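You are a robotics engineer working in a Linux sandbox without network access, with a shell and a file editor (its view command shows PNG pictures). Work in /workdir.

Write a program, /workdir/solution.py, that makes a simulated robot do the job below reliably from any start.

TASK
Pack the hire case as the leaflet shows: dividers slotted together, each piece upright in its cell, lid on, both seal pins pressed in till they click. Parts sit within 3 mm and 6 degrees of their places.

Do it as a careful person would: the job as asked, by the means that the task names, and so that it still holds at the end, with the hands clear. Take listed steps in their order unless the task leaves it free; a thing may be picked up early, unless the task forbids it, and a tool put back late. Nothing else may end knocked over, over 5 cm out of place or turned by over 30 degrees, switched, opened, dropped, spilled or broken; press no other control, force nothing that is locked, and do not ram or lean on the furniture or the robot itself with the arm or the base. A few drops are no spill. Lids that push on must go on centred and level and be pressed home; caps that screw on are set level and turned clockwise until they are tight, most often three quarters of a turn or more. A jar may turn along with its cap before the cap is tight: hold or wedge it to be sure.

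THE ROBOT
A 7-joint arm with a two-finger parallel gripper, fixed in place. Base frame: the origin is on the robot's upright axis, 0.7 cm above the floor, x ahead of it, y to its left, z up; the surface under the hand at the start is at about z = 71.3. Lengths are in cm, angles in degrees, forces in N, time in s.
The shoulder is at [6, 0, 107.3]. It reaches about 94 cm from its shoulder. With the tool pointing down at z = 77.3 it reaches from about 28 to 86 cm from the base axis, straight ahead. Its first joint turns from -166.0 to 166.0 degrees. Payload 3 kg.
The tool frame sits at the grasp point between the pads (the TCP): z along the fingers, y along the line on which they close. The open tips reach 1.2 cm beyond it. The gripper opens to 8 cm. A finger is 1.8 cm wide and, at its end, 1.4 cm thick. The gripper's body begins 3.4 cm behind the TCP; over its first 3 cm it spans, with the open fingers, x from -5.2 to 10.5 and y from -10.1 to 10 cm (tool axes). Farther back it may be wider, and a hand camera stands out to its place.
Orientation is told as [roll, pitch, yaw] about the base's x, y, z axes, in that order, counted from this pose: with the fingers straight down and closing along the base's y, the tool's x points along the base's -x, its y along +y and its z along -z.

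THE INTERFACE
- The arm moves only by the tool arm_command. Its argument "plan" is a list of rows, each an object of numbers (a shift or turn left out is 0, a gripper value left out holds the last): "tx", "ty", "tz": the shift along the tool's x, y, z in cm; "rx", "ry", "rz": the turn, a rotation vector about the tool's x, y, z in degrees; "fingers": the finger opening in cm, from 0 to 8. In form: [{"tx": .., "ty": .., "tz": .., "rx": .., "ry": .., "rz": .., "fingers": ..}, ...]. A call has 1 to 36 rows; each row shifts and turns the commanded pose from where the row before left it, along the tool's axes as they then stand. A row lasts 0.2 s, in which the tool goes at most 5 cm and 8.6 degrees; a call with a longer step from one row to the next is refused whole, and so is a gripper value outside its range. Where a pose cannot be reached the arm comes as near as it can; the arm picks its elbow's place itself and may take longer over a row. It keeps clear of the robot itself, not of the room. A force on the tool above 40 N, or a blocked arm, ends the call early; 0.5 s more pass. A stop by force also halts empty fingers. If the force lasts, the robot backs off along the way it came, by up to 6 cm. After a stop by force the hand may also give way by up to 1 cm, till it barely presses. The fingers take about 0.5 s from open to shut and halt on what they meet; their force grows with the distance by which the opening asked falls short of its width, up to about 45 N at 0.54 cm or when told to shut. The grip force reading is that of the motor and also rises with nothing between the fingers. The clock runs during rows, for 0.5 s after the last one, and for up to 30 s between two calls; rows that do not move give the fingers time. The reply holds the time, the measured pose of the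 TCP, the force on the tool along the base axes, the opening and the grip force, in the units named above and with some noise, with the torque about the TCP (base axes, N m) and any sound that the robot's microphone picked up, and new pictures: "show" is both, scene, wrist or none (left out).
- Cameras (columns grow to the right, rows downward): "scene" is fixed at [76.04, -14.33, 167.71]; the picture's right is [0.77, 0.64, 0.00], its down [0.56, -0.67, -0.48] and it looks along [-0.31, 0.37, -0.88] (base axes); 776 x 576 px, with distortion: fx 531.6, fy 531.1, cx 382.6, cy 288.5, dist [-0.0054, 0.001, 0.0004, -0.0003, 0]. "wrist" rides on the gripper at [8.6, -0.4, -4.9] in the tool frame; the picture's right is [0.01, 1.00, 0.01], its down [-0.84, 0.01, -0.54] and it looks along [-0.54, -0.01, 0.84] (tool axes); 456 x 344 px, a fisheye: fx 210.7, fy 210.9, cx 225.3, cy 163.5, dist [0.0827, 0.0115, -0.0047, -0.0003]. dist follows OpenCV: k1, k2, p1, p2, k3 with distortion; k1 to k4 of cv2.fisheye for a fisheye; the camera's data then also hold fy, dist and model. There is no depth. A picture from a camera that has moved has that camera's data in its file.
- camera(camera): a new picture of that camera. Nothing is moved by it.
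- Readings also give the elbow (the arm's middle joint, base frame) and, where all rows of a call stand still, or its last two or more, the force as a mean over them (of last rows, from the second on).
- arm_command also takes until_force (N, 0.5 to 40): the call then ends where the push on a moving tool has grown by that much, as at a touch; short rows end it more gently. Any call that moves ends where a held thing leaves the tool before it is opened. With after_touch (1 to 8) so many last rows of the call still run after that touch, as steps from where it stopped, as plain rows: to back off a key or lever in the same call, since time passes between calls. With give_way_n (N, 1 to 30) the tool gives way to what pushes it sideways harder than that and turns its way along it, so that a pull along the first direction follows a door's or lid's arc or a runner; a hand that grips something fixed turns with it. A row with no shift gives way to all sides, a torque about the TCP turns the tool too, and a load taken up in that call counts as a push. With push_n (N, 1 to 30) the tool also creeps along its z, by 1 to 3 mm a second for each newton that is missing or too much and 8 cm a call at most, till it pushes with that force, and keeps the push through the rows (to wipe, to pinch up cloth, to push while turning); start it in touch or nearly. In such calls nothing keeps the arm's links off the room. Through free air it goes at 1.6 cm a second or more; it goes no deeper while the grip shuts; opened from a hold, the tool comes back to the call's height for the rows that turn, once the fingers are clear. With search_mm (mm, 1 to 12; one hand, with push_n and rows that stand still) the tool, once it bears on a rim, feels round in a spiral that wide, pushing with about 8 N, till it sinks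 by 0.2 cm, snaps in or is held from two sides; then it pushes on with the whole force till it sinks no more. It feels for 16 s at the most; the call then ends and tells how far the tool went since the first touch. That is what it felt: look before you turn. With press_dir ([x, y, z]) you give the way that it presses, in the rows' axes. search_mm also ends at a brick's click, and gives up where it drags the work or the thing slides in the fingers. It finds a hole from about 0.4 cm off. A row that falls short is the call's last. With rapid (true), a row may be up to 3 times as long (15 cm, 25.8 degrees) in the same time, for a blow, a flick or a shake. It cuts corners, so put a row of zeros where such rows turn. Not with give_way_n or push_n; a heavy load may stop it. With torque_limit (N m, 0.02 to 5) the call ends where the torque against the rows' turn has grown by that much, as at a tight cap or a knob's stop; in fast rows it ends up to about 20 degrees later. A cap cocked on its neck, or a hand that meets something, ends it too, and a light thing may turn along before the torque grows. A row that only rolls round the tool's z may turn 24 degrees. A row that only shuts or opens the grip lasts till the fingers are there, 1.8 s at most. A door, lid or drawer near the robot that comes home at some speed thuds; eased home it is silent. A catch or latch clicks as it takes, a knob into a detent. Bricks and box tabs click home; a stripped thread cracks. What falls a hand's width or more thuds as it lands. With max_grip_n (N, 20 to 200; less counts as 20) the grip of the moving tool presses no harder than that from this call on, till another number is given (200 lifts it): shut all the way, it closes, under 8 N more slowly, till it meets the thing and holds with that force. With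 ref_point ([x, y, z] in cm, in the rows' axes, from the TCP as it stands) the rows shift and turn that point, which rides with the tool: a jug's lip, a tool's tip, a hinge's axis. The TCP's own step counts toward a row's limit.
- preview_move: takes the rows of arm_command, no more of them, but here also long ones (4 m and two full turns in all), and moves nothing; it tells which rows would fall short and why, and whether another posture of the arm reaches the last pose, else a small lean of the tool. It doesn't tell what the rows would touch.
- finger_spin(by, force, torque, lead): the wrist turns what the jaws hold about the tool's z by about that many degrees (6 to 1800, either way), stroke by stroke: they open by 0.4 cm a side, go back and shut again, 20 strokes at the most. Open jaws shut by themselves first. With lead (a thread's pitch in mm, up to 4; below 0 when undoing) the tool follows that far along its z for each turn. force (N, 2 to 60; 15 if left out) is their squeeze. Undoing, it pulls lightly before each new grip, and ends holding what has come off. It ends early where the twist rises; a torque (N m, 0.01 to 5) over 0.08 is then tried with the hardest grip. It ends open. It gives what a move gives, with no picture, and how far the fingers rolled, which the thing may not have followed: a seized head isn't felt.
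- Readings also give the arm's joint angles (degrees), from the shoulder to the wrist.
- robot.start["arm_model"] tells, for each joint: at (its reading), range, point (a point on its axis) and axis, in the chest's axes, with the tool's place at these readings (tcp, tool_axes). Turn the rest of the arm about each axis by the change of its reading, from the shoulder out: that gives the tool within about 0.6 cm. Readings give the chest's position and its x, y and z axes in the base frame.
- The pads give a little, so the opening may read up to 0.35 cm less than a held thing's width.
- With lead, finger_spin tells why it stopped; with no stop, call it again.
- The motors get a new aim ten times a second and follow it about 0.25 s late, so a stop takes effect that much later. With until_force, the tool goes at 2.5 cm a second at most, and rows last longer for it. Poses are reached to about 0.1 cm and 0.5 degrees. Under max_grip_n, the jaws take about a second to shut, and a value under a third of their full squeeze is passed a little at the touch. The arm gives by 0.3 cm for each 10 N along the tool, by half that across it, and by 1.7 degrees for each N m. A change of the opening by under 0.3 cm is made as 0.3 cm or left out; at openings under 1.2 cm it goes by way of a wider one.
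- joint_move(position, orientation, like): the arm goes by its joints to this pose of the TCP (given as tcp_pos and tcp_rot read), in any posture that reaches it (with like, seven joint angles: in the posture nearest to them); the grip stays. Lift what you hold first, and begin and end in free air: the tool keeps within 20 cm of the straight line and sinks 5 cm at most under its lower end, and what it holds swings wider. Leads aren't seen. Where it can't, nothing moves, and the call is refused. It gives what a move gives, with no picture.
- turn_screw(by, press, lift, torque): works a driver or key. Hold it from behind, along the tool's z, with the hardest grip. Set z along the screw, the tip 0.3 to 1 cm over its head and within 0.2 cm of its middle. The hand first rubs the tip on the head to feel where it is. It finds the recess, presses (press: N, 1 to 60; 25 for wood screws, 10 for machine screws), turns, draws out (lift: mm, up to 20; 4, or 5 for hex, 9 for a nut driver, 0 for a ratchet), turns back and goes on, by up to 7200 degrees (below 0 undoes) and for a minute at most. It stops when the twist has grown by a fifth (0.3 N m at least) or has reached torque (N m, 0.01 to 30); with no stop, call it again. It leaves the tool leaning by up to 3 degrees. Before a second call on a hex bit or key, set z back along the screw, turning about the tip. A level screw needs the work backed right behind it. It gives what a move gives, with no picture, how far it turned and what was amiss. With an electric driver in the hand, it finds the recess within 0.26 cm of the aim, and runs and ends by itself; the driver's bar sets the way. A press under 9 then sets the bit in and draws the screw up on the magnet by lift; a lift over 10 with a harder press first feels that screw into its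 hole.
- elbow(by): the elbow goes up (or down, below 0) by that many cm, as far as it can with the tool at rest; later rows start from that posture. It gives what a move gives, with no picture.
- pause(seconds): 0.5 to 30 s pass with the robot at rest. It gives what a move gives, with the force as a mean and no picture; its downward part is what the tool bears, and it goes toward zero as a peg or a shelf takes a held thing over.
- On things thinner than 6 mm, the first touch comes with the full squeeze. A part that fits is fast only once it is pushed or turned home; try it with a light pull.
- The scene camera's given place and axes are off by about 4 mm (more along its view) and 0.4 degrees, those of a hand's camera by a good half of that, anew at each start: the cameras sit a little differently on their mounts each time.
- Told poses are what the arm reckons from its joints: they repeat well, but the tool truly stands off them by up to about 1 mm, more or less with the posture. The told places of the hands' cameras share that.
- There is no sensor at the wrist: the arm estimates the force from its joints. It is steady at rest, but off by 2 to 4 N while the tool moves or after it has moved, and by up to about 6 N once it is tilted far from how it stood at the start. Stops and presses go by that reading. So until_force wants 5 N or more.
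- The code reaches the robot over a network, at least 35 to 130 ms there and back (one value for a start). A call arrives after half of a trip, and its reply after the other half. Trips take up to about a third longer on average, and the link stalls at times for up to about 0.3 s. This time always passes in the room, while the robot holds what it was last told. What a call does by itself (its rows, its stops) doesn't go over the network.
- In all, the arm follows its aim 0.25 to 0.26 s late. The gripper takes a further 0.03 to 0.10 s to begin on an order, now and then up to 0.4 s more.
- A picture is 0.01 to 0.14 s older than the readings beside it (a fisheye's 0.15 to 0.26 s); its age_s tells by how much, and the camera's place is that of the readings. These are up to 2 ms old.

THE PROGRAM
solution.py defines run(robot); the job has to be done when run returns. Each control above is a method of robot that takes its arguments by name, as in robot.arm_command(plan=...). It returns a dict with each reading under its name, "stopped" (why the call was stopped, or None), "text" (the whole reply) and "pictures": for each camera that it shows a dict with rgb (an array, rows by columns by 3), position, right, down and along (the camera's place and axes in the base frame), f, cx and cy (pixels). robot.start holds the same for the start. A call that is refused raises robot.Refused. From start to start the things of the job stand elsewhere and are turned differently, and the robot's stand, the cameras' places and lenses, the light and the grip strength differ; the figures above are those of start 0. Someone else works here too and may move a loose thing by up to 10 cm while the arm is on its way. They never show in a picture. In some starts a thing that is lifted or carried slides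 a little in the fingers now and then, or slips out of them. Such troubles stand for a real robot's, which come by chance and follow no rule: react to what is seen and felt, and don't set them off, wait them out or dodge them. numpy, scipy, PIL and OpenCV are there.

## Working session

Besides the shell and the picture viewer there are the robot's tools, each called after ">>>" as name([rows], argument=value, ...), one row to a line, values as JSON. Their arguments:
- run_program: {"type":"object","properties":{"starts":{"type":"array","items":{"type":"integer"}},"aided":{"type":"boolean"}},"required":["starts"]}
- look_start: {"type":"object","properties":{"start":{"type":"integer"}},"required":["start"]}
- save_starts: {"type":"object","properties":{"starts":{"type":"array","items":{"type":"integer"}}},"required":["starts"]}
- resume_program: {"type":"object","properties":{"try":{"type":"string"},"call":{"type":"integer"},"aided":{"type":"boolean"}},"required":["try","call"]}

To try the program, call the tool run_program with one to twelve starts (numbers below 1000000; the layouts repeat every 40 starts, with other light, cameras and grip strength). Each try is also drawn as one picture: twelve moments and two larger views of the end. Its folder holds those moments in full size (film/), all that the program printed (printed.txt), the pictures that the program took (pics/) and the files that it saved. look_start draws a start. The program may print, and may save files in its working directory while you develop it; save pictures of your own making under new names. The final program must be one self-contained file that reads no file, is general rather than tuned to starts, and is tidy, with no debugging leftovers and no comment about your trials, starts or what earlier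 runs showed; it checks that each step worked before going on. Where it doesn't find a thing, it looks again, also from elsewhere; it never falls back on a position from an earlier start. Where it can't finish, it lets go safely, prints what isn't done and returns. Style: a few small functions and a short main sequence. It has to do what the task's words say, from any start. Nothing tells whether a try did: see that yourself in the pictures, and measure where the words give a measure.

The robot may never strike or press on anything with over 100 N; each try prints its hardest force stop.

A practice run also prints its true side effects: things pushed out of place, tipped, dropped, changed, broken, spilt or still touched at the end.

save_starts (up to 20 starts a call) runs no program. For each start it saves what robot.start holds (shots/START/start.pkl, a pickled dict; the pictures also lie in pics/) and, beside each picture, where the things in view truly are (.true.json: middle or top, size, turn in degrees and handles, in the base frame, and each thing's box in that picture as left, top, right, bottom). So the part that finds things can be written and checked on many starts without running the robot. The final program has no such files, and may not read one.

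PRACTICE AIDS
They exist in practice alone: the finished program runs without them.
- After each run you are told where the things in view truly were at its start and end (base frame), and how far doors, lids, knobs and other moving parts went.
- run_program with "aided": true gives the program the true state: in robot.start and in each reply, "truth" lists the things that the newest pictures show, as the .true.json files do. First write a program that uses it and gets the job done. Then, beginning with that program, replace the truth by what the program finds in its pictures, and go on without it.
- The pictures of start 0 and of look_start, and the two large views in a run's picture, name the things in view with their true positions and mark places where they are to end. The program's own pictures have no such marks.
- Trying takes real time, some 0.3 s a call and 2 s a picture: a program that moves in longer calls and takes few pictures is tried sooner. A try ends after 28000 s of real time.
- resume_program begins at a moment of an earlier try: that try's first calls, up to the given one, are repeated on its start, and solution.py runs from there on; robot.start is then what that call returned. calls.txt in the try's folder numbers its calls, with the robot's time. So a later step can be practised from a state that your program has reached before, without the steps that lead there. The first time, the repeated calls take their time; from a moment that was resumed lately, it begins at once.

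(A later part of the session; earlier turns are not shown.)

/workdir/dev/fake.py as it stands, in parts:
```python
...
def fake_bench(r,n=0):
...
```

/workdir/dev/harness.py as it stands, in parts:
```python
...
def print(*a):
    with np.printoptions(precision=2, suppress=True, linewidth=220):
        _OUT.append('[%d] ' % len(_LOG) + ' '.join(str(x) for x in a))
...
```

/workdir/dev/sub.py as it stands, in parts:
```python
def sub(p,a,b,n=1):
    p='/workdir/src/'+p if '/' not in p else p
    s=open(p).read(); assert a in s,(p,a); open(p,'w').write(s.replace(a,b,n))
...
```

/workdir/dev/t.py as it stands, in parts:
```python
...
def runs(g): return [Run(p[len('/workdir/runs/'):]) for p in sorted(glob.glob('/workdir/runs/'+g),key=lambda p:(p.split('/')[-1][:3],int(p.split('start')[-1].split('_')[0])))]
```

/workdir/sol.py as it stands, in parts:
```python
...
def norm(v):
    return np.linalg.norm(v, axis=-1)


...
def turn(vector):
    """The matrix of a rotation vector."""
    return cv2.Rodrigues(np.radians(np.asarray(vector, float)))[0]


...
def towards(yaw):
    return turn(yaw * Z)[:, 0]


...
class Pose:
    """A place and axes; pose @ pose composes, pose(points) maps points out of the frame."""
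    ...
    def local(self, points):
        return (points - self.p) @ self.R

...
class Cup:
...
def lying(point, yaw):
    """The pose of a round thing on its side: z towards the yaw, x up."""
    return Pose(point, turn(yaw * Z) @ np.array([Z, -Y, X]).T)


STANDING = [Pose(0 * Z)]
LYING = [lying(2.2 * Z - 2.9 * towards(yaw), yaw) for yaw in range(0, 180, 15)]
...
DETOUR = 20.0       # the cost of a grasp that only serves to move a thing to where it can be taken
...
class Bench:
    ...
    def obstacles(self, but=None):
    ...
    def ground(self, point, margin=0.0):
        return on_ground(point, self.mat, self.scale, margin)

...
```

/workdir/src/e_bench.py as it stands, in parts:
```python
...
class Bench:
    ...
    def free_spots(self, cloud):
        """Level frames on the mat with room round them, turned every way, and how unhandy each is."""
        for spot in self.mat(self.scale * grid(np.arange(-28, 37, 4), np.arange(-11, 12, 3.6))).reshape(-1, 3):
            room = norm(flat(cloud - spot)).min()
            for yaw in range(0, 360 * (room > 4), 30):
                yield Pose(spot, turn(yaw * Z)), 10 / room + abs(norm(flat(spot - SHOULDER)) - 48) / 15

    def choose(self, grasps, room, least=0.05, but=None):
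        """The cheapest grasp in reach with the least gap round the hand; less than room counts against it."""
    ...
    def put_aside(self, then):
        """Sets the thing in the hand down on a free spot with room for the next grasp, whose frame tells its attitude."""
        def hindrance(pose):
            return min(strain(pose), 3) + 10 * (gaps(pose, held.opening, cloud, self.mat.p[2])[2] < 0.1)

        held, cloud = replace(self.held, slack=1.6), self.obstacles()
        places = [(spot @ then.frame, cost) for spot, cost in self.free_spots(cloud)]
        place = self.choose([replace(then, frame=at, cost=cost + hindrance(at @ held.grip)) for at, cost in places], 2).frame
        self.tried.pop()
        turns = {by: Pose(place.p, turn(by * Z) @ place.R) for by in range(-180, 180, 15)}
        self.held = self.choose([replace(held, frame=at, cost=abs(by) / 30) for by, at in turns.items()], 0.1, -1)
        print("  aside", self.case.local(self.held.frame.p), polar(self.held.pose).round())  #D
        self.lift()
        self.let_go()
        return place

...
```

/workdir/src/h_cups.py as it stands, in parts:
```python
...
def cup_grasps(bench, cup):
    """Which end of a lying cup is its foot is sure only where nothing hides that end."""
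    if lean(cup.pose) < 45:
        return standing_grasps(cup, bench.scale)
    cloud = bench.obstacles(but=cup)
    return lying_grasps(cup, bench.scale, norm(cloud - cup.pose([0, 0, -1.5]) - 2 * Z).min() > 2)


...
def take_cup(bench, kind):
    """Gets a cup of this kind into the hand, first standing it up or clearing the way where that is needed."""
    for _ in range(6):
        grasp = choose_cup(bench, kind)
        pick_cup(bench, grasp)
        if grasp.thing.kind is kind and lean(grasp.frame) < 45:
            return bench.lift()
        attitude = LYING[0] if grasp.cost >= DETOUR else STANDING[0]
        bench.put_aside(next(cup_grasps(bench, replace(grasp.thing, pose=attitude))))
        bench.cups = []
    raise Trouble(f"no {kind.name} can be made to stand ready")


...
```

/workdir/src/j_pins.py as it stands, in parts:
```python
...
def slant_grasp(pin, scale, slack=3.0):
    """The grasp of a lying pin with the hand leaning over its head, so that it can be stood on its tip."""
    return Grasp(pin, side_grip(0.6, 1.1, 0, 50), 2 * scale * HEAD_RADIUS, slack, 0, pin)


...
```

```bash
cd /workdir && cat src/j_pins.py src/z_main.py; cat dev/fake.py dev/inj_cups.py dev/harness.py dev/mk.sh
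```

```text
# ---------------------------------------------------------------- step 5: the pins

TAB_TOP = LUG[2] + TAB_THICKNESS
PIN_SPOTS = ((-8, -17), (14, -17), (-30, -17), (-8, 10), (16, 8), (36, 6), (36, -17), (-30, 6))


def slant_grasp(pin, scale, slack=3.0):
    """The grasp of a lying pin with the hand leaning over its head, so that it can be stood on its tip."""
    return Grasp(pin, side_grip(0.6, 1.1, 0, 50), 2 * scale * HEAD_RADIUS, slack, 0, pin)


def moving_grasps(pin, scale):
    """Grasps of a lying pin from all sides, each centred on what comes between the pads."""
    points = pin(np.vstack(pin_solids(scale) + [ring(SHANK_RADIUS, z, 6) for z in np.arange(-2, 0, 0.3)]))
    head = pin([0, 0, 0.6])
    for aside, pitch in product(range(0, 360, 15), range(-24, 45, 4)):
        yaw = heading(pin.R[:, 2]) + aside
        x, y, _ = Pose(head, turn(yaw * Z)).local(points).T
        low, high = np.percentile(y[np.abs(x) < FINGER_WIDTH / 2 + 0.2], [0, 100])
        pose = Pose(head + (low + high) / 2 * towards(yaw + 90) + min(0.5 + abs(pitch) / 150, 0.7) * Z, hand(yaw, pitch))
        cost = 2 + abs(wrap(aside, 90)) / 20 + abs(wrap(aside, 180)) / 60 + abs(pitch) / 20
        for slack in (1.6, 0.8):
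            yield Grasp(pin, pin.inverse() @ pose, high - low, slack, cost, pin)


def tipping_grasps(pin, scale):
    """Grasps of a pin that stands on its head. Their frame lies flat once the pin is sure to fall on its side."""
    tilted, grip = Pose(0.45 * X, turn(-20 * Y)), side_grip(0.3, -0.1, 0, -45)
    for yaw in range(0, 360, 15):
        yield Grasp(pin.nudged([0, 0, 0, 0, 0, yaw]) @ tilted.inverse(), tilted @ grip, 2 * scale * HEAD_RADIUS, 1.6, 2, pin)


def pin_grasps(bench, pin):
    if lean(pin) > 150:
        return list(tipping_grasps(pin, bench.scale))
    lies_flat = abs(lean(pin) - 90) < 2 and not -1.2 < past_mat(pin.p, bench.mat, bench.scale) < 4.5
    return [slant_grasp(pin, bench.scale, slack) for slack in (3.0, 1.6) if lies_flat] + list(moving_grasps(pin, bench.scale))


def examine_pin(bench, head):
    """The pose of the pin whose head is near the point, from two close views, or None."""
    views = [bench.look_at(head, 18, yaw, 14) for yaw in (-20, 100)]
    spots = red_spots(views, head + grid(*[np.arange(-4, 4, 0.2)] * 2))
    if not len(spots):
        return None
    fit = fit_pin(views, min(spots, key=lambda spot: norm(spot - head)), bench.mat, bench.scale)
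    print("pin", bench.case.local(fit.pose.p), round(wrap(heading(fit.pose.R[:, 2]) - bench.case.yaw)), round(lean(fit.pose)), round(fit.support, 2))  #D
    return fit.pose if fit.support > 0.58 else None


def survey_pins(bench, count):
    """Looks over the table, first where pins were last, until it has found that many loose ones."""
    places, bench.pins = [bench.case.local(pin.p)[:2] for pin in bench.pins] + list(PIN_SPOTS), []
    for x, y in places:
        area = bench.at(x, y)
        spots = red_spots([bench.look_at(area.p, 27)], area(grid(*[np.arange(-17, 17, 0.25)] * 2, 1.0)))
        for head in spots[outside(*bench.case.local(spots).T[:2], bench.scale * LUG) > 0.5][:4]:
            if all(norm(head - pin.p) > 2.5 for pin in bench.pins) and (pin := examine_pin(bench, head)):
                bench.pins.append(pin)
            if len(bench.pins) == count:
                return


def pick_pin(bench, grasp):
    """Closes on a pin after a look whether it is still there."""
    pin = grasp.thing
    view = bench.look_from(bench.above(grasp.pose, 9.5), fingers=grasp.opening)
    fit = refine([view], pin, pin_model(bench.scale), (0.3, 0.3) if lean(pin) > 150 else (0, 0.3, 0.3, 5), (5, 3, 2))
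    print("  grasp", grasp.grip.p, polar(grasp.pose).round(), round(grasp.width, 1), grasp.slack, round(grasp.cost, 1), "relook", pin.local(fit.pose.p), round(fit.support, 2))  #D
    if fit.support < 0.4:
        raise Trouble("the pin has moved")
    bench.take(replace(grasp, frame=fit.pose @ pin.inverse() @ grasp.frame))
    bench.pins = [other for other in bench.pins if other is not pin]
    bench.draw_in(SHANK_LENGTH)


def take_pin(bench, count):
    """Gets one of that many pins into the slanting hand, first laying it elsewhere where there is no room for that."""
    for _ in range(5):
        survey_pins(bench, count)
        if not bench.pins:
            raise Trouble("no loose pin is to be seen")
        grasp = bench.choose([grasp for pin in bench.pins for grasp in pin_grasps(bench, pin)], 0.6, -0.5)
        pick_pin(bench, grasp)
        if grasp.cost == 0:
            return bench.lift()
        laid = bench.put_aside(slant_grasp(lying(bench.scale * Z, 0), bench.scale))
        bench.pins, count = [laid], 1
    raise Trouble("the pin doesn't stay where it is laid")


def bring_pin(bench, side):
    """Stands a pin in the hole of a tab, with the hand leaning away from the case."""
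    take_pin(bench, 2 if side < 0 else 1)
    seats = [(bench.at(side * HOLE_X, 0, TAB_TOP + 1, 90 - 90 * side + by), abs(by) / 30) for by in range(-60, 61, 15)]
    put = bench.choose([replace(bench.held, frame=seat, slack=0, cost=cost) for seat, cost in seats], 0.3)
    bench.go(put.pose.shifted(8 * Z))
    for aside in (0 * X, 0.2 * X, -0.2 * X, 0.2 * Y, -0.2 * Y):
        if bench.set_down(put.frame @ Pose(aside - bench.scale * Z), SHANK_LENGTH + 0.3, 9) < 1.45:
            return bench.release(2)
        bench.arm.shift(3 * Z)
    raise Trouble("the pin doesn't go into its hole")


def pin_is_in(bench, side):
    """Looks whether a pin stands in the tab, and presses it home."""
    seat = bench.at(side * HOLE_X, 0, TAB_TOP, 90 - 90 * side)
    view = bench.look_along(seat.nudged([0, 0, 0, 0, 0, 180 - 20 * side]), 16, 25)
    fit = best_fit([view], [seat.shifted(z * Z) for z in (0, 0.7, 1.4)], head_model(bench.scale), (0.2, 0.2, 0.4), (5, 3, 2))
    print("  seen", seat.local(fit.pose.p), round(fit.support, 2))  #D
    if fit.support < 0.5:
        return False
    left, sound = bench.press(seat.shifted(bench.scale * HEAD_HEIGHT * Z), max(seat.local(fit.pose.p)[2], 0.8), 30)
    if "snap" not in sound and "click" not in sound and left > 0.15:
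        raise Trouble("the pin doesn't click home")
    return left > -0.6


def seal_case(bench):
    for side in (-1, 1):
        persist(bench, bring_pin, pin_is_in, side)


# ---------------------------------------------------------------- the job

def persist(bench, bring, is_in, *place, tries=10):
    """Brings a part to its place until it is seen to be there. After trouble, it looks at everything afresh."""
    trouble = None
    for _ in range(tries):
        try:
            if trouble:
                bench.let_go()
            else:
                bring(bench, *place)
            if is_in(bench, *place):
                return bench.tried.clear()
            trouble = None
        except Trouble as error:
            print("TROUBLE", error)  #D
            trouble = bench.last_trouble = error
        bench.cups = []
    raise Trouble(bench.last_trouble)


def withdraw(bench):
    """Leaves the hand empty and clear of the work."""
    for _ in range(3):
        with suppress(Trouble):
            bench.let_go()
            return bench.go(bench.above(bench.arm.aim, 25))


def run(robot):
    bench = Bench(robot)
    steps = {"measuring the case": study_case, "dividers": pack_dividers, "pieces": pack_cups,
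             "lid": close_case, "seal pins": seal_case}
    try:
        for name, step in list(steps.items()):
            step(bench)
            del steps[name]
        print("The case is packed and sealed.")
    except Trouble as trouble:
        print(f"Stopped because {trouble}. Not done: {', '.join(steps)}.")
    if bench.mat:
        bench.let_go(); bench.look_at(bench.case([0, 0, 4]), 30)  #D
        withdraw(bench)
exec(open('/workdir/dev/td.py').read())
class _R: pass
def fake_bench(r,n=0):
    rb=_R(); rb.start=r.L[0][2]; b=Bench(rb); b.scale=r.scale; b.case=r.case; txt=open(r.path+'/out.txt').read()
    b.mat=mat_of(r)
    if os.path.exists(r.path+'/cal2.pkl'):
        a=pickle.load(open(r.path+'/cal2.pkl','rb')); b.mat=Pose(*a[:2]); b.leaflet=Pose(*a[2:])
    m=re.search(r'store \[(.*?)\]',txt); b.lid=r.case@Pose(np.array(m.group(1).split(),float))
    C=eval(re.findall(r'\] cups (.*)',txt)[n])
    b.cups=[Cup([k for k in KINDS if k.name[:2]==c[0]][0],Pose(b.ground(r.case([c[1],c[2],0])))) for c in C]
    b.arm.can_follow=lambda p:True; b.lift=b.let_go=lambda:None
    return b

# ---- dev: no dividers; one tipped cup per kind; lid and pins dropped
_lift = Bench.lift; _count = {}
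def _rng(bench):
    if not hasattr(bench, "rng"): bench.rng = np.random.default_rng(int(abs(bench.arm.robot.start["tcp_pos"][0]) * 1000) + SEED)
    return bench.rng
def _drop(bench, h):
    rng, arm = _rng(bench), bench.arm
    arm.follow(straight(arm.aim, arm.aim.shifted(h * Z).nudged([0, rng.normal() * .2, 0, rng.normal() * 2, rng.normal() * 2, rng.normal() * 1]), 1))
    arm.grip(4)
def lift(bench):
    _lift(bench); arm = bench.arm; thing = bench.held.thing; rng = _rng(bench)
    key = thing.kind.name if isinstance(thing, Cup) else "pin"
    n = _count[key] = _count.get(key, -1) + 1
    if n == 0 or key == "pin" and n == 3:
        if isinstance(thing, Cup):
            R = min((arm.aim.R @ turn(a * Y) for a in (62, -62)), key=lambda R: R[2, 2])
            arm.feel(within_reach(Pose(arm.aim.p + 3 * Z, R)), 14, 1); arm.sink(9, 8, 0.4); arm.grip(4.6, 5, 5, 5, 5, 5, 6)
        else: _drop(bench, rng.uniform(-1, 5))
        bench.held = None; print("DROP", key, n)
        raise Trouble("dropped")
Bench.lift = lift
_choose_cup = choose_cup
def choose_cup(bench, kind):
    if not bench.cups: survey_table(bench)
    C = [c for c in bench.cups if c.kind is kind]
    best = max(C, key=lambda c: lean(c.pose) - norm(bench.case.local(c.pose.p) - [24, -3, 0]))
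    with suppress(NoRoom): return bench.choose([g for g in cup_grasps(bench, best) if kind.name in _count or 139 < lean(g.grip) < 141], 1.2)
    return _choose_cup(bench, kind)
_bring_cup, _cup_is_in = bring_cup, cup_is_in
def bring_cup(bench, kind, x, y): _bring_cup(bench, kind, x, y); bench.packed.add((kind, x, y))
def cup_is_in(bench, kind, x, y): return _cup_is_in(bench, kind, x, y) or (kind, x, y) in bench.packed
def pack_dividers(bench): survey_store(bench)
CUP_PLACES = CUP_PLACES[::4]
_take_lid = take_lid
def take_lid(bench):
    _take_lid(bench)
    if "lid" not in _count:
        _count["lid"] = 1; _drop(bench, -14.5 + _rng(bench).uniform(4.5, 8)); bench.held = None; print("DROP lid"); raise Trouble("dropped")
SEED = 0
LIMIT = 600


# ---- dev harness
import pickle as _pk, traceback as _tb, sys as _sys, time as _time, builtins as _b
_LOG = []; _OUT = []; LIMIT = globals().get("LIMIT", 1500)
def print(*a):
    with np.printoptions(precision=2, suppress=True, linewidth=220):
        _OUT.append('[%d] ' % len(_LOG) + ' '.join(str(x) for x in a))
def _slim(o):
    o = dict(o); o['pictures'] = {k: {a: b for a, b in p.items() if a != 'rgb'} for k, p in (o.get('pictures') or {}).items()}
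    return o
class _Spy:
    def __init__(s, r):
        s._r = r; s.start = r.start; s.Refused = r.Refused; _LOG.append(('start', {}, _slim(r.start), ''))
    def __getattr__(s, name):
        def call(**kw):
            if len(_LOG) > LIMIT: raise RuntimeError("call limit")
            o = getattr(s._r, name)(**kw)
            st = [f.name for f in _tb.extract_stack()]; st = st[st.index('run') + 2:-1]
            _LOG.append((name, kw, _slim(o), '/'.join(st)))
            return o
        return call
_run = run
def run(robot):
    t0 = _time.process_time()
    try:
        _run(_Spy(robot))
    except Exception:
        _OUT.append(_tb.format_exc()); _b.print(_OUT[-1][-500:])
    finally:
        _OUT.append('cpu %.0f calls %d pics %d' % (_time.process_time() - t0, len(_LOG), sum(len(l[2]['pictures']) for l in _LOG)))
        _pk.dump(_LOG, open('log.pkl', 'wb')); open('out.txt', 'w').write('\n'.join(_OUT) + '\n'); _b.print(_OUT[-1])
#!/bin/bash
# mk.sh [extra files] : builds sol.py and solution.py
cd /workdir; cat src/*.py > sol.py; cat sol.py "$@" > solution.py; python3 -m py_compile solution.py
```

```bash
cd /workdir && cat dev/sub.py && python3 - <<'E'
exec(open('dev/sub.py').read())
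sub('src/e_bench.py','''        """Sets the thing in the hand down on a free spot with room for the next grasp, whose frame tells its attitude."""''','''        """Sets the thing in the hand down on a free spot with room for one of the next grasps, whose frame tells its attitude."""''')
sub('src/e_bench.py','''        places = [(spot @ then.frame, cost) for spot, cost in self.free_spots(cloud)]
        place = self.choose([replace(then, frame=at, cost=cost + hindrance(at @ held.grip)) for at, cost in places], 2).frame
''','''        places = [(spot @ then[0].frame, cost) for spot, cost in self.free_spots(cloud)]
        places = [(at, cost + hindrance(at @ held.grip)) for at, cost in places]
        place = self.choose([replace(grasp, frame=at, cost=grasp.cost + cost) for at, cost in places for grasp in then], 2).frame
''')
sub('src/e_bench.py','''yield Pose(spot, turn(yaw * Z)), 10''','''yield Pose(spot, turn(yaw * Z) @ self.mat.R), 10''')
sub('src/h_cups.py','''bench.put_aside(next(cup_grasps(bench, replace(grasp.thing, pose=attitude))))''','''bench.put_aside(list(islice(cup_grasps(bench, replace(grasp.thing, pose=attitude)), 0, 6, 2)))''')
sub('src/j_pins.py','''bench.put_aside(slant_grasp(lying(bench.scale * Z, 0), bench.scale))''','''bench.put_aside([slant_grasp(lying(bench.scale * Z, 0), bench.scale)])''')
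E
dev/mk.sh dev/harness.py; cat dev/td.py | head -40; cat dev/t.py | head -60
```

```text
def sub(p,a,b,n=1):
    p='/workdir/src/'+p if '/' not in p else p
    s=open(p).read(); assert a in s,(p,a); open(p,'w').write(s.replace(a,b,n))
def cut(p,a,b,new):
    """replaces from a up to (not including) b; b None = the end"""
    p='/workdir/src/'+p; s=open(p).read(); i=s.index(a); j=len(s) if b is None else s.index(b,i+1); open(p,'w').write(s[:i]+new+s[j:])
exec(open('/workdir/dev/t.py').read())
import re
def surveys(r):
    out=[]
    for i in r.idx:
        if 'survey_store' in r.L[i][3]:
            if out and i-out[-1][-1]<=3 and all('survey_store' in r.L[j][3] for j in range(out[-1][-1],i)) and len(out[-1])<7: out[-1].append(i)
            else: out.append([i])
    return [o for o in out if len(o) in (4,7)]
def mat_of(r):
    m=re.search(r'mat \[(.*?)\]',open(r.path+'/out.txt').read()); return r.case@Pose(np.array(m.group(1).split(),float))
def tr(r,i,name='divider',ulim=-15):
    T=[t for t in (r.L[i][2].get('truth') or []) if name in t['name'] and r.case.local(np.array(t['centre']))[0]<ulim]
    print(i,[(t['name'][:5],r.case.local(np.array(t['centre'])).round(2).tolist(),t.get('tilt')) for t in T])
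import sys; sys.path.insert(0,'/workdir'); sys.path.insert(0,'/workdir/dev')
import pickle, glob, time, json
from sol import *
import sol
from vis0 import tile
np.set_printoptions(precision=3,suppress=True,linewidth=200)
def tool_of(o): return Pose(np.array(o['tcp_pos'],float),Rotation.from_euler('xyz',o['tcp_rot'],degrees=True).as_matrix()@DOWN)
def wv(o,mount): return View(o['pictures']['wrist'],mount,tool_of(o),o['width'])
def draw(view,ptsets,crop=None,size=450,cols=((0,255,255),(255,0,255),(0,0,255),(255,255,0)),text=None,gain=1.):
    im=np.clip(view.data['rgb'][...,::-1]*float(gain),0,255).astype(np.uint8); qs=[view.project(np.reshape(p,(-1,3))) for p in ptsets]
    if crop is None: k=size/im.shape[1]; o=np.zeros(2); sh=(size,int(im.shape[0]*k))
    else:
        q=view.project(np.reshape(crop,(-1,3))) if crop is not True else np.vstack(qs)
        q=np.clip(q,0,[im.shape[1],im.shape[0]])
        lo,hi=q.min(0)-8,q.max(0)+8; w=(hi-lo).max(); o=(lo+hi)/2-w/2; k=size/w; sh=(size,size)
    out=cv2.warpAffine(im,np.array([[k,0,-k*o[0]],[0,k,-k*o[1]]]),sh,flags=cv2.INTER_CUBIC if k>=1 else cv2.INTER_LINEAR)
    for i,q in enumerate(qs):
        for x,y in (q-o)*k:
            if -9<x<3000 and -9<y<3000: cv2.circle(out,(int(round(x)),int(round(y))),1 if k>1.4 else 0,cols[i%len(cols)],-1)
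    if text is not None: cv2.putText(out,str(text),(4,18),0,.6,(0,255,255),2)
    return out
def ray(view,px):
    r=least_squares(lambda d:view.project(view.camera(np.r_[d,1.]))-px,[0,0.]).x
    return view.camera.p,unit(view.camera.R@np.r_[r,1.])
def hit(view,px,z):
    c,d=ray(view,np.array(px,float)); return c+d*(z-c[2])/d[2]
def start0():
    L=pickle.load(open('/workdir/runs/004_start0/log.pkl','rb'))[1:]+pickle.load(open('/workdir/runs/005_start0/log.pkl','rb'))[1:15]
    m=np.array([-0.069,-0.048,-0.259,-0.032,0.177,-0.19])
    h0,h1=np.array([34.16,42.076,71.92]),np.array([54.065,22.,71.92])
    return [wv(o,m) for o in L],Pose((h0+h1)/2,turn(heading(h1-h0)*Z))
def fitdims(vs,pose,d,fn,free=(0,1,2,5),spans=(5,3,2,2,2)):
    """fn(d)-> list of ('sil'|'line', points, contrast, n)"""
    d=np.array(d,float); free=list(free)
    for span in spans:
        M=[]
        for v in vs:
            for k,(kind,S,con,n) in enumerate(fn(d)):
                idx=np.arange(len(S))
                if kind=='sil': idx=cv2.convexHull(np.float32(v.project(pose(S))),None,True,False)[:,0]; idx=np.r_[idx,idx[0]]
                Wt=np.eye(len(S))[idx]
                way=np.r_[0,np.cumsum(norm(np.diff(S[idx],axis=0)))]; at=(np.arange(n)[:,None]+[.5,.52])*way[-1]/n
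                W=np.stack([np.interp(at,way,c) for c in Wt.T],-1); E=W@S
                ok=v.shows(v.project(pose(E[:,0])))
                q,nn,st=find_edges(v,pose(E),con,span); ok&=st>.04
                M.append((v,k,W[ok,0],q[ok],nn[ok]))
        def ap(x):
            st=np.zeros(6); st[free]=x[:len(free)]; return pose.nudged(st),d+x[len(free):]
        def res(x):
            P,dd=ap(x); S=fn(dd)
            return np.concatenate([((v.project(P(W@S[k][1]))-q)*n).sum(1) for v,k,W,q,n in M]+[x*.3])
        r=least_squares(res,np.zeros(len(free)+len(d)),loss='cauchy',f_scale=.2*span); pose,d=ap(r.x)
    return pose,d,np.median(abs(r.fun)),[[pose(W@fn(d)[k][1]) for v2,k,W,q,n in M if v2 is v] for v in vs]
import os
class Run:
        s.path=path=glob.glob('/workdir/runs/'+path)[0]; s.L=pickle.load(open(path+'/log.pkl','rb')); s.mount=np.zeros(6); s.k=int(path.split('start')[-1].split('_')[0])
        s.files={}
        for cam in ('wrist','scene'):
            fs=sorted(glob.glob(path+'/pics/*_%s.png'%cam),key=lambda f:int(f.split('/')[-1].split('_')[0]))
```

```bash
cd /workdir && cat > /tmp/f1.py <<'E'
exec(open('/workdir/dev/fake.py').read())
rng=np.random.default_rng(0)
for r in runs('029*')+runs('027*'):
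  for t in range(3):
    try: b=fake_bench(r)
    except Exception as e: print(r.path,e); break
    c=b.cups.pop(rng.integers(len(b.cups)))
    cloud=b.obstacles()
    for _ in range(200):
        p=b.ground(c.pose.p+np.r_[rng.normal(size=2)*3,0]); yaw=rng.uniform(0,360)
        pose=lying(p+2.2*Z-2.9*towards(yaw),yaw); cc=Cup(c.kind,pose)
        if min(norm(cloud-q).min() for q in pose([[0,0,1],[0,0,3],[0,0,5]]))>2.5: break
    b.cups.append(cc); t0=time.time()
    try: g=b.choose(list(cup_grasps(b,cc)),1.2)
    except NoRoom: print(r.k,'no grasp',b.case.local(p)); continue
    b.held=g; b.cups.remove(cc)
    att=LYING[0] if g.cost>=DETOUR else STANDING[0]
    try: b.put_aside(list(islice(cup_grasps(b,replace(cc,pose=att)),0,6,2))); print(r.k,'ok',g.cost,round(time.time()-t0,1))
    except NoRoom: print(r.k,'NOROOM',g.cost)
E
python3 /tmp/f1.py
```

```text
5 no grasp [23.212  2.244  0.   ]
  aside [-33.503 -13.942   2.2  ] [81. 57. 75. 25.  0. -0.]
5 ok 20.0 0.8
5 no grasp [34.26   1.534  0.   ]
  aside [16.381 -7.974  0.   ] [ 18.  52.  77. 203.  28. -64.]
16 ok 7.5 0.6
  aside [-30.212 -11.599   0.   ] [ 71.  51.  77. 180.  -0. -60.]
16 ok 6.5 0.4
  aside [-27.694 -13.637   2.2  ] [75. 49. 75. 86.  0. -0.]
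16 ok 20.0 0.5
25 no grasp [35.172 12.17   0.   ]
  aside [-13.482 -13.083   2.2  ] [ 52.  45.  75. 137.   0.  -0.]
25 ok 20.0 0.8
25 no grasp [ 11.531 -16.871   0.   ]
  aside [-16.259 -12.898   2.2  ] [61. 47. 74. 10. -4. 20.]
30 ok 21.0 0.7
30 no grasp [29.974 -3.099  0.   ]
  aside [-14.808 -12.511   2.2  ] [ 61.  47.  74. 160.   0.  -0.]
30 ok 20.0 0.6
  aside [-12.838 -12.308   2.2  ] [ 71.  55.  76. 128. -16. -12.]
1 ok 21.0 0.7
  aside [-12.838 -12.308   2.2  ] [ 71.  55.  76. 128.   0.  -0.]
1 ok 20.0 0.8
  aside [-12.838 -12.308   2.2  ] [ 71.  55.  76. 128. -16. -12.]
1 ok 21.0 0.7
2 no grasp [ 5.619 13.113 -0.6  ]
  aside [-31.92  -12.654   2.2  ] [ 78.  43.  75. 171.   0.  -0.]
2 ok 20.0 0.6
  aside [-32.983 -13.715   2.2  ] [78. 42. 75. 22.  0. -0.]
2 ok 20.0 0.7
7 no grasp [37.073 12.696 -0.6  ]
7 no grasp [33.203  2.018  0.   ]
  aside [-28.572 -14.064   2.2  ] [77. 47. 74. 85.  0. -0.]
7 ok 20.0 0.5
17 no grasp [19.914 -7.71   0.   ]
17 no grasp [31.283 -2.503  0.   ]
  aside [-29.07 -14.16   2.2 ] [72. 59. 76. 88. 15. -1.]
17 ok 20.75 0.4
```

```bash
cd /workdir; cat dev/sum.py dev/f.sh dev/h.sh dev/slips.py; dev/mk.sh dev/harness.py
```

```text
import sys,glob,re
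for f in sorted(glob.glob('/workdir/runs/%s/out.txt'%sys.argv[1]),key=lambda f:(f.split('/')[-2][:3],int(re.search(r'start(\d+)',f).group(1)))):
    L=open(f).read().splitlines(); print('==',f.split('/')[-2],L[-1])
    n=0
    for l in L[:-1]:
        if re.search('TROUBLE|caught|track|unwound|Stopped|Error|pressed.*None',l):
            n+=1
            if n<12: print('  ',l[:150])
#!/bin/bash
# filtered log
grep -v -E "\]   seen|\]   down|\]    line|\] case|\] floor" /workdir/runs/$1/out.txt | cut -c1-${2:-170}
#!/bin/bash
grep -v -E "\]   seen|\]   down|\] case|\] floor|\] cups|\] store|\]   track |unwound" /workdir/runs/$1/out.txt | sed -e 's/  */ /g' | cut -c1-${2:-120}
exec(open('/workdir/dev/td.py').read())
for g in sys.argv[1:]:
  for p in sorted(glob.glob('/workdir/runs/'+g)):
    if not os.path.exists(p+'/log.pkl') or not os.path.exists(p+'/cal.pkl'): continue
    r=Run(p[14:])
    for i,l in enumerate(r.L):
        if 'left the tool' in l[2].get('text',''):
            tcp=np.array(l[2]['tcp_pos'])
            j=min(i+6,len(r.L)-1)
            T=[t for k in range(i+1,j) for t in (r.L[k][2].get('truth') or [])]
            kind=[w for w in ('divider','cup','lid','pin') if 'bring_'+w in l[3]]
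            names={'divider':['divider'],'cup':['glass','pot'],'lid':['lid'],'pin':['pin']}[kind[0]] if kind else ['']
            T=[t for t in T if any(n in t['name'] for n in names) and 'centre' in t]
            t=min(T[::-1],key=lambda t:norm(flat(t['centre']-tcp))) if T else None
            print(p[14:],i,'/'.join(l[3].split('/')[2:-1])[-55:],r.case.local(tcp).round(1),l[2].get('heard'),t and (t['name'],r.case.local(np.array(t['centre'])).round(1),t.get('tilt')))
```

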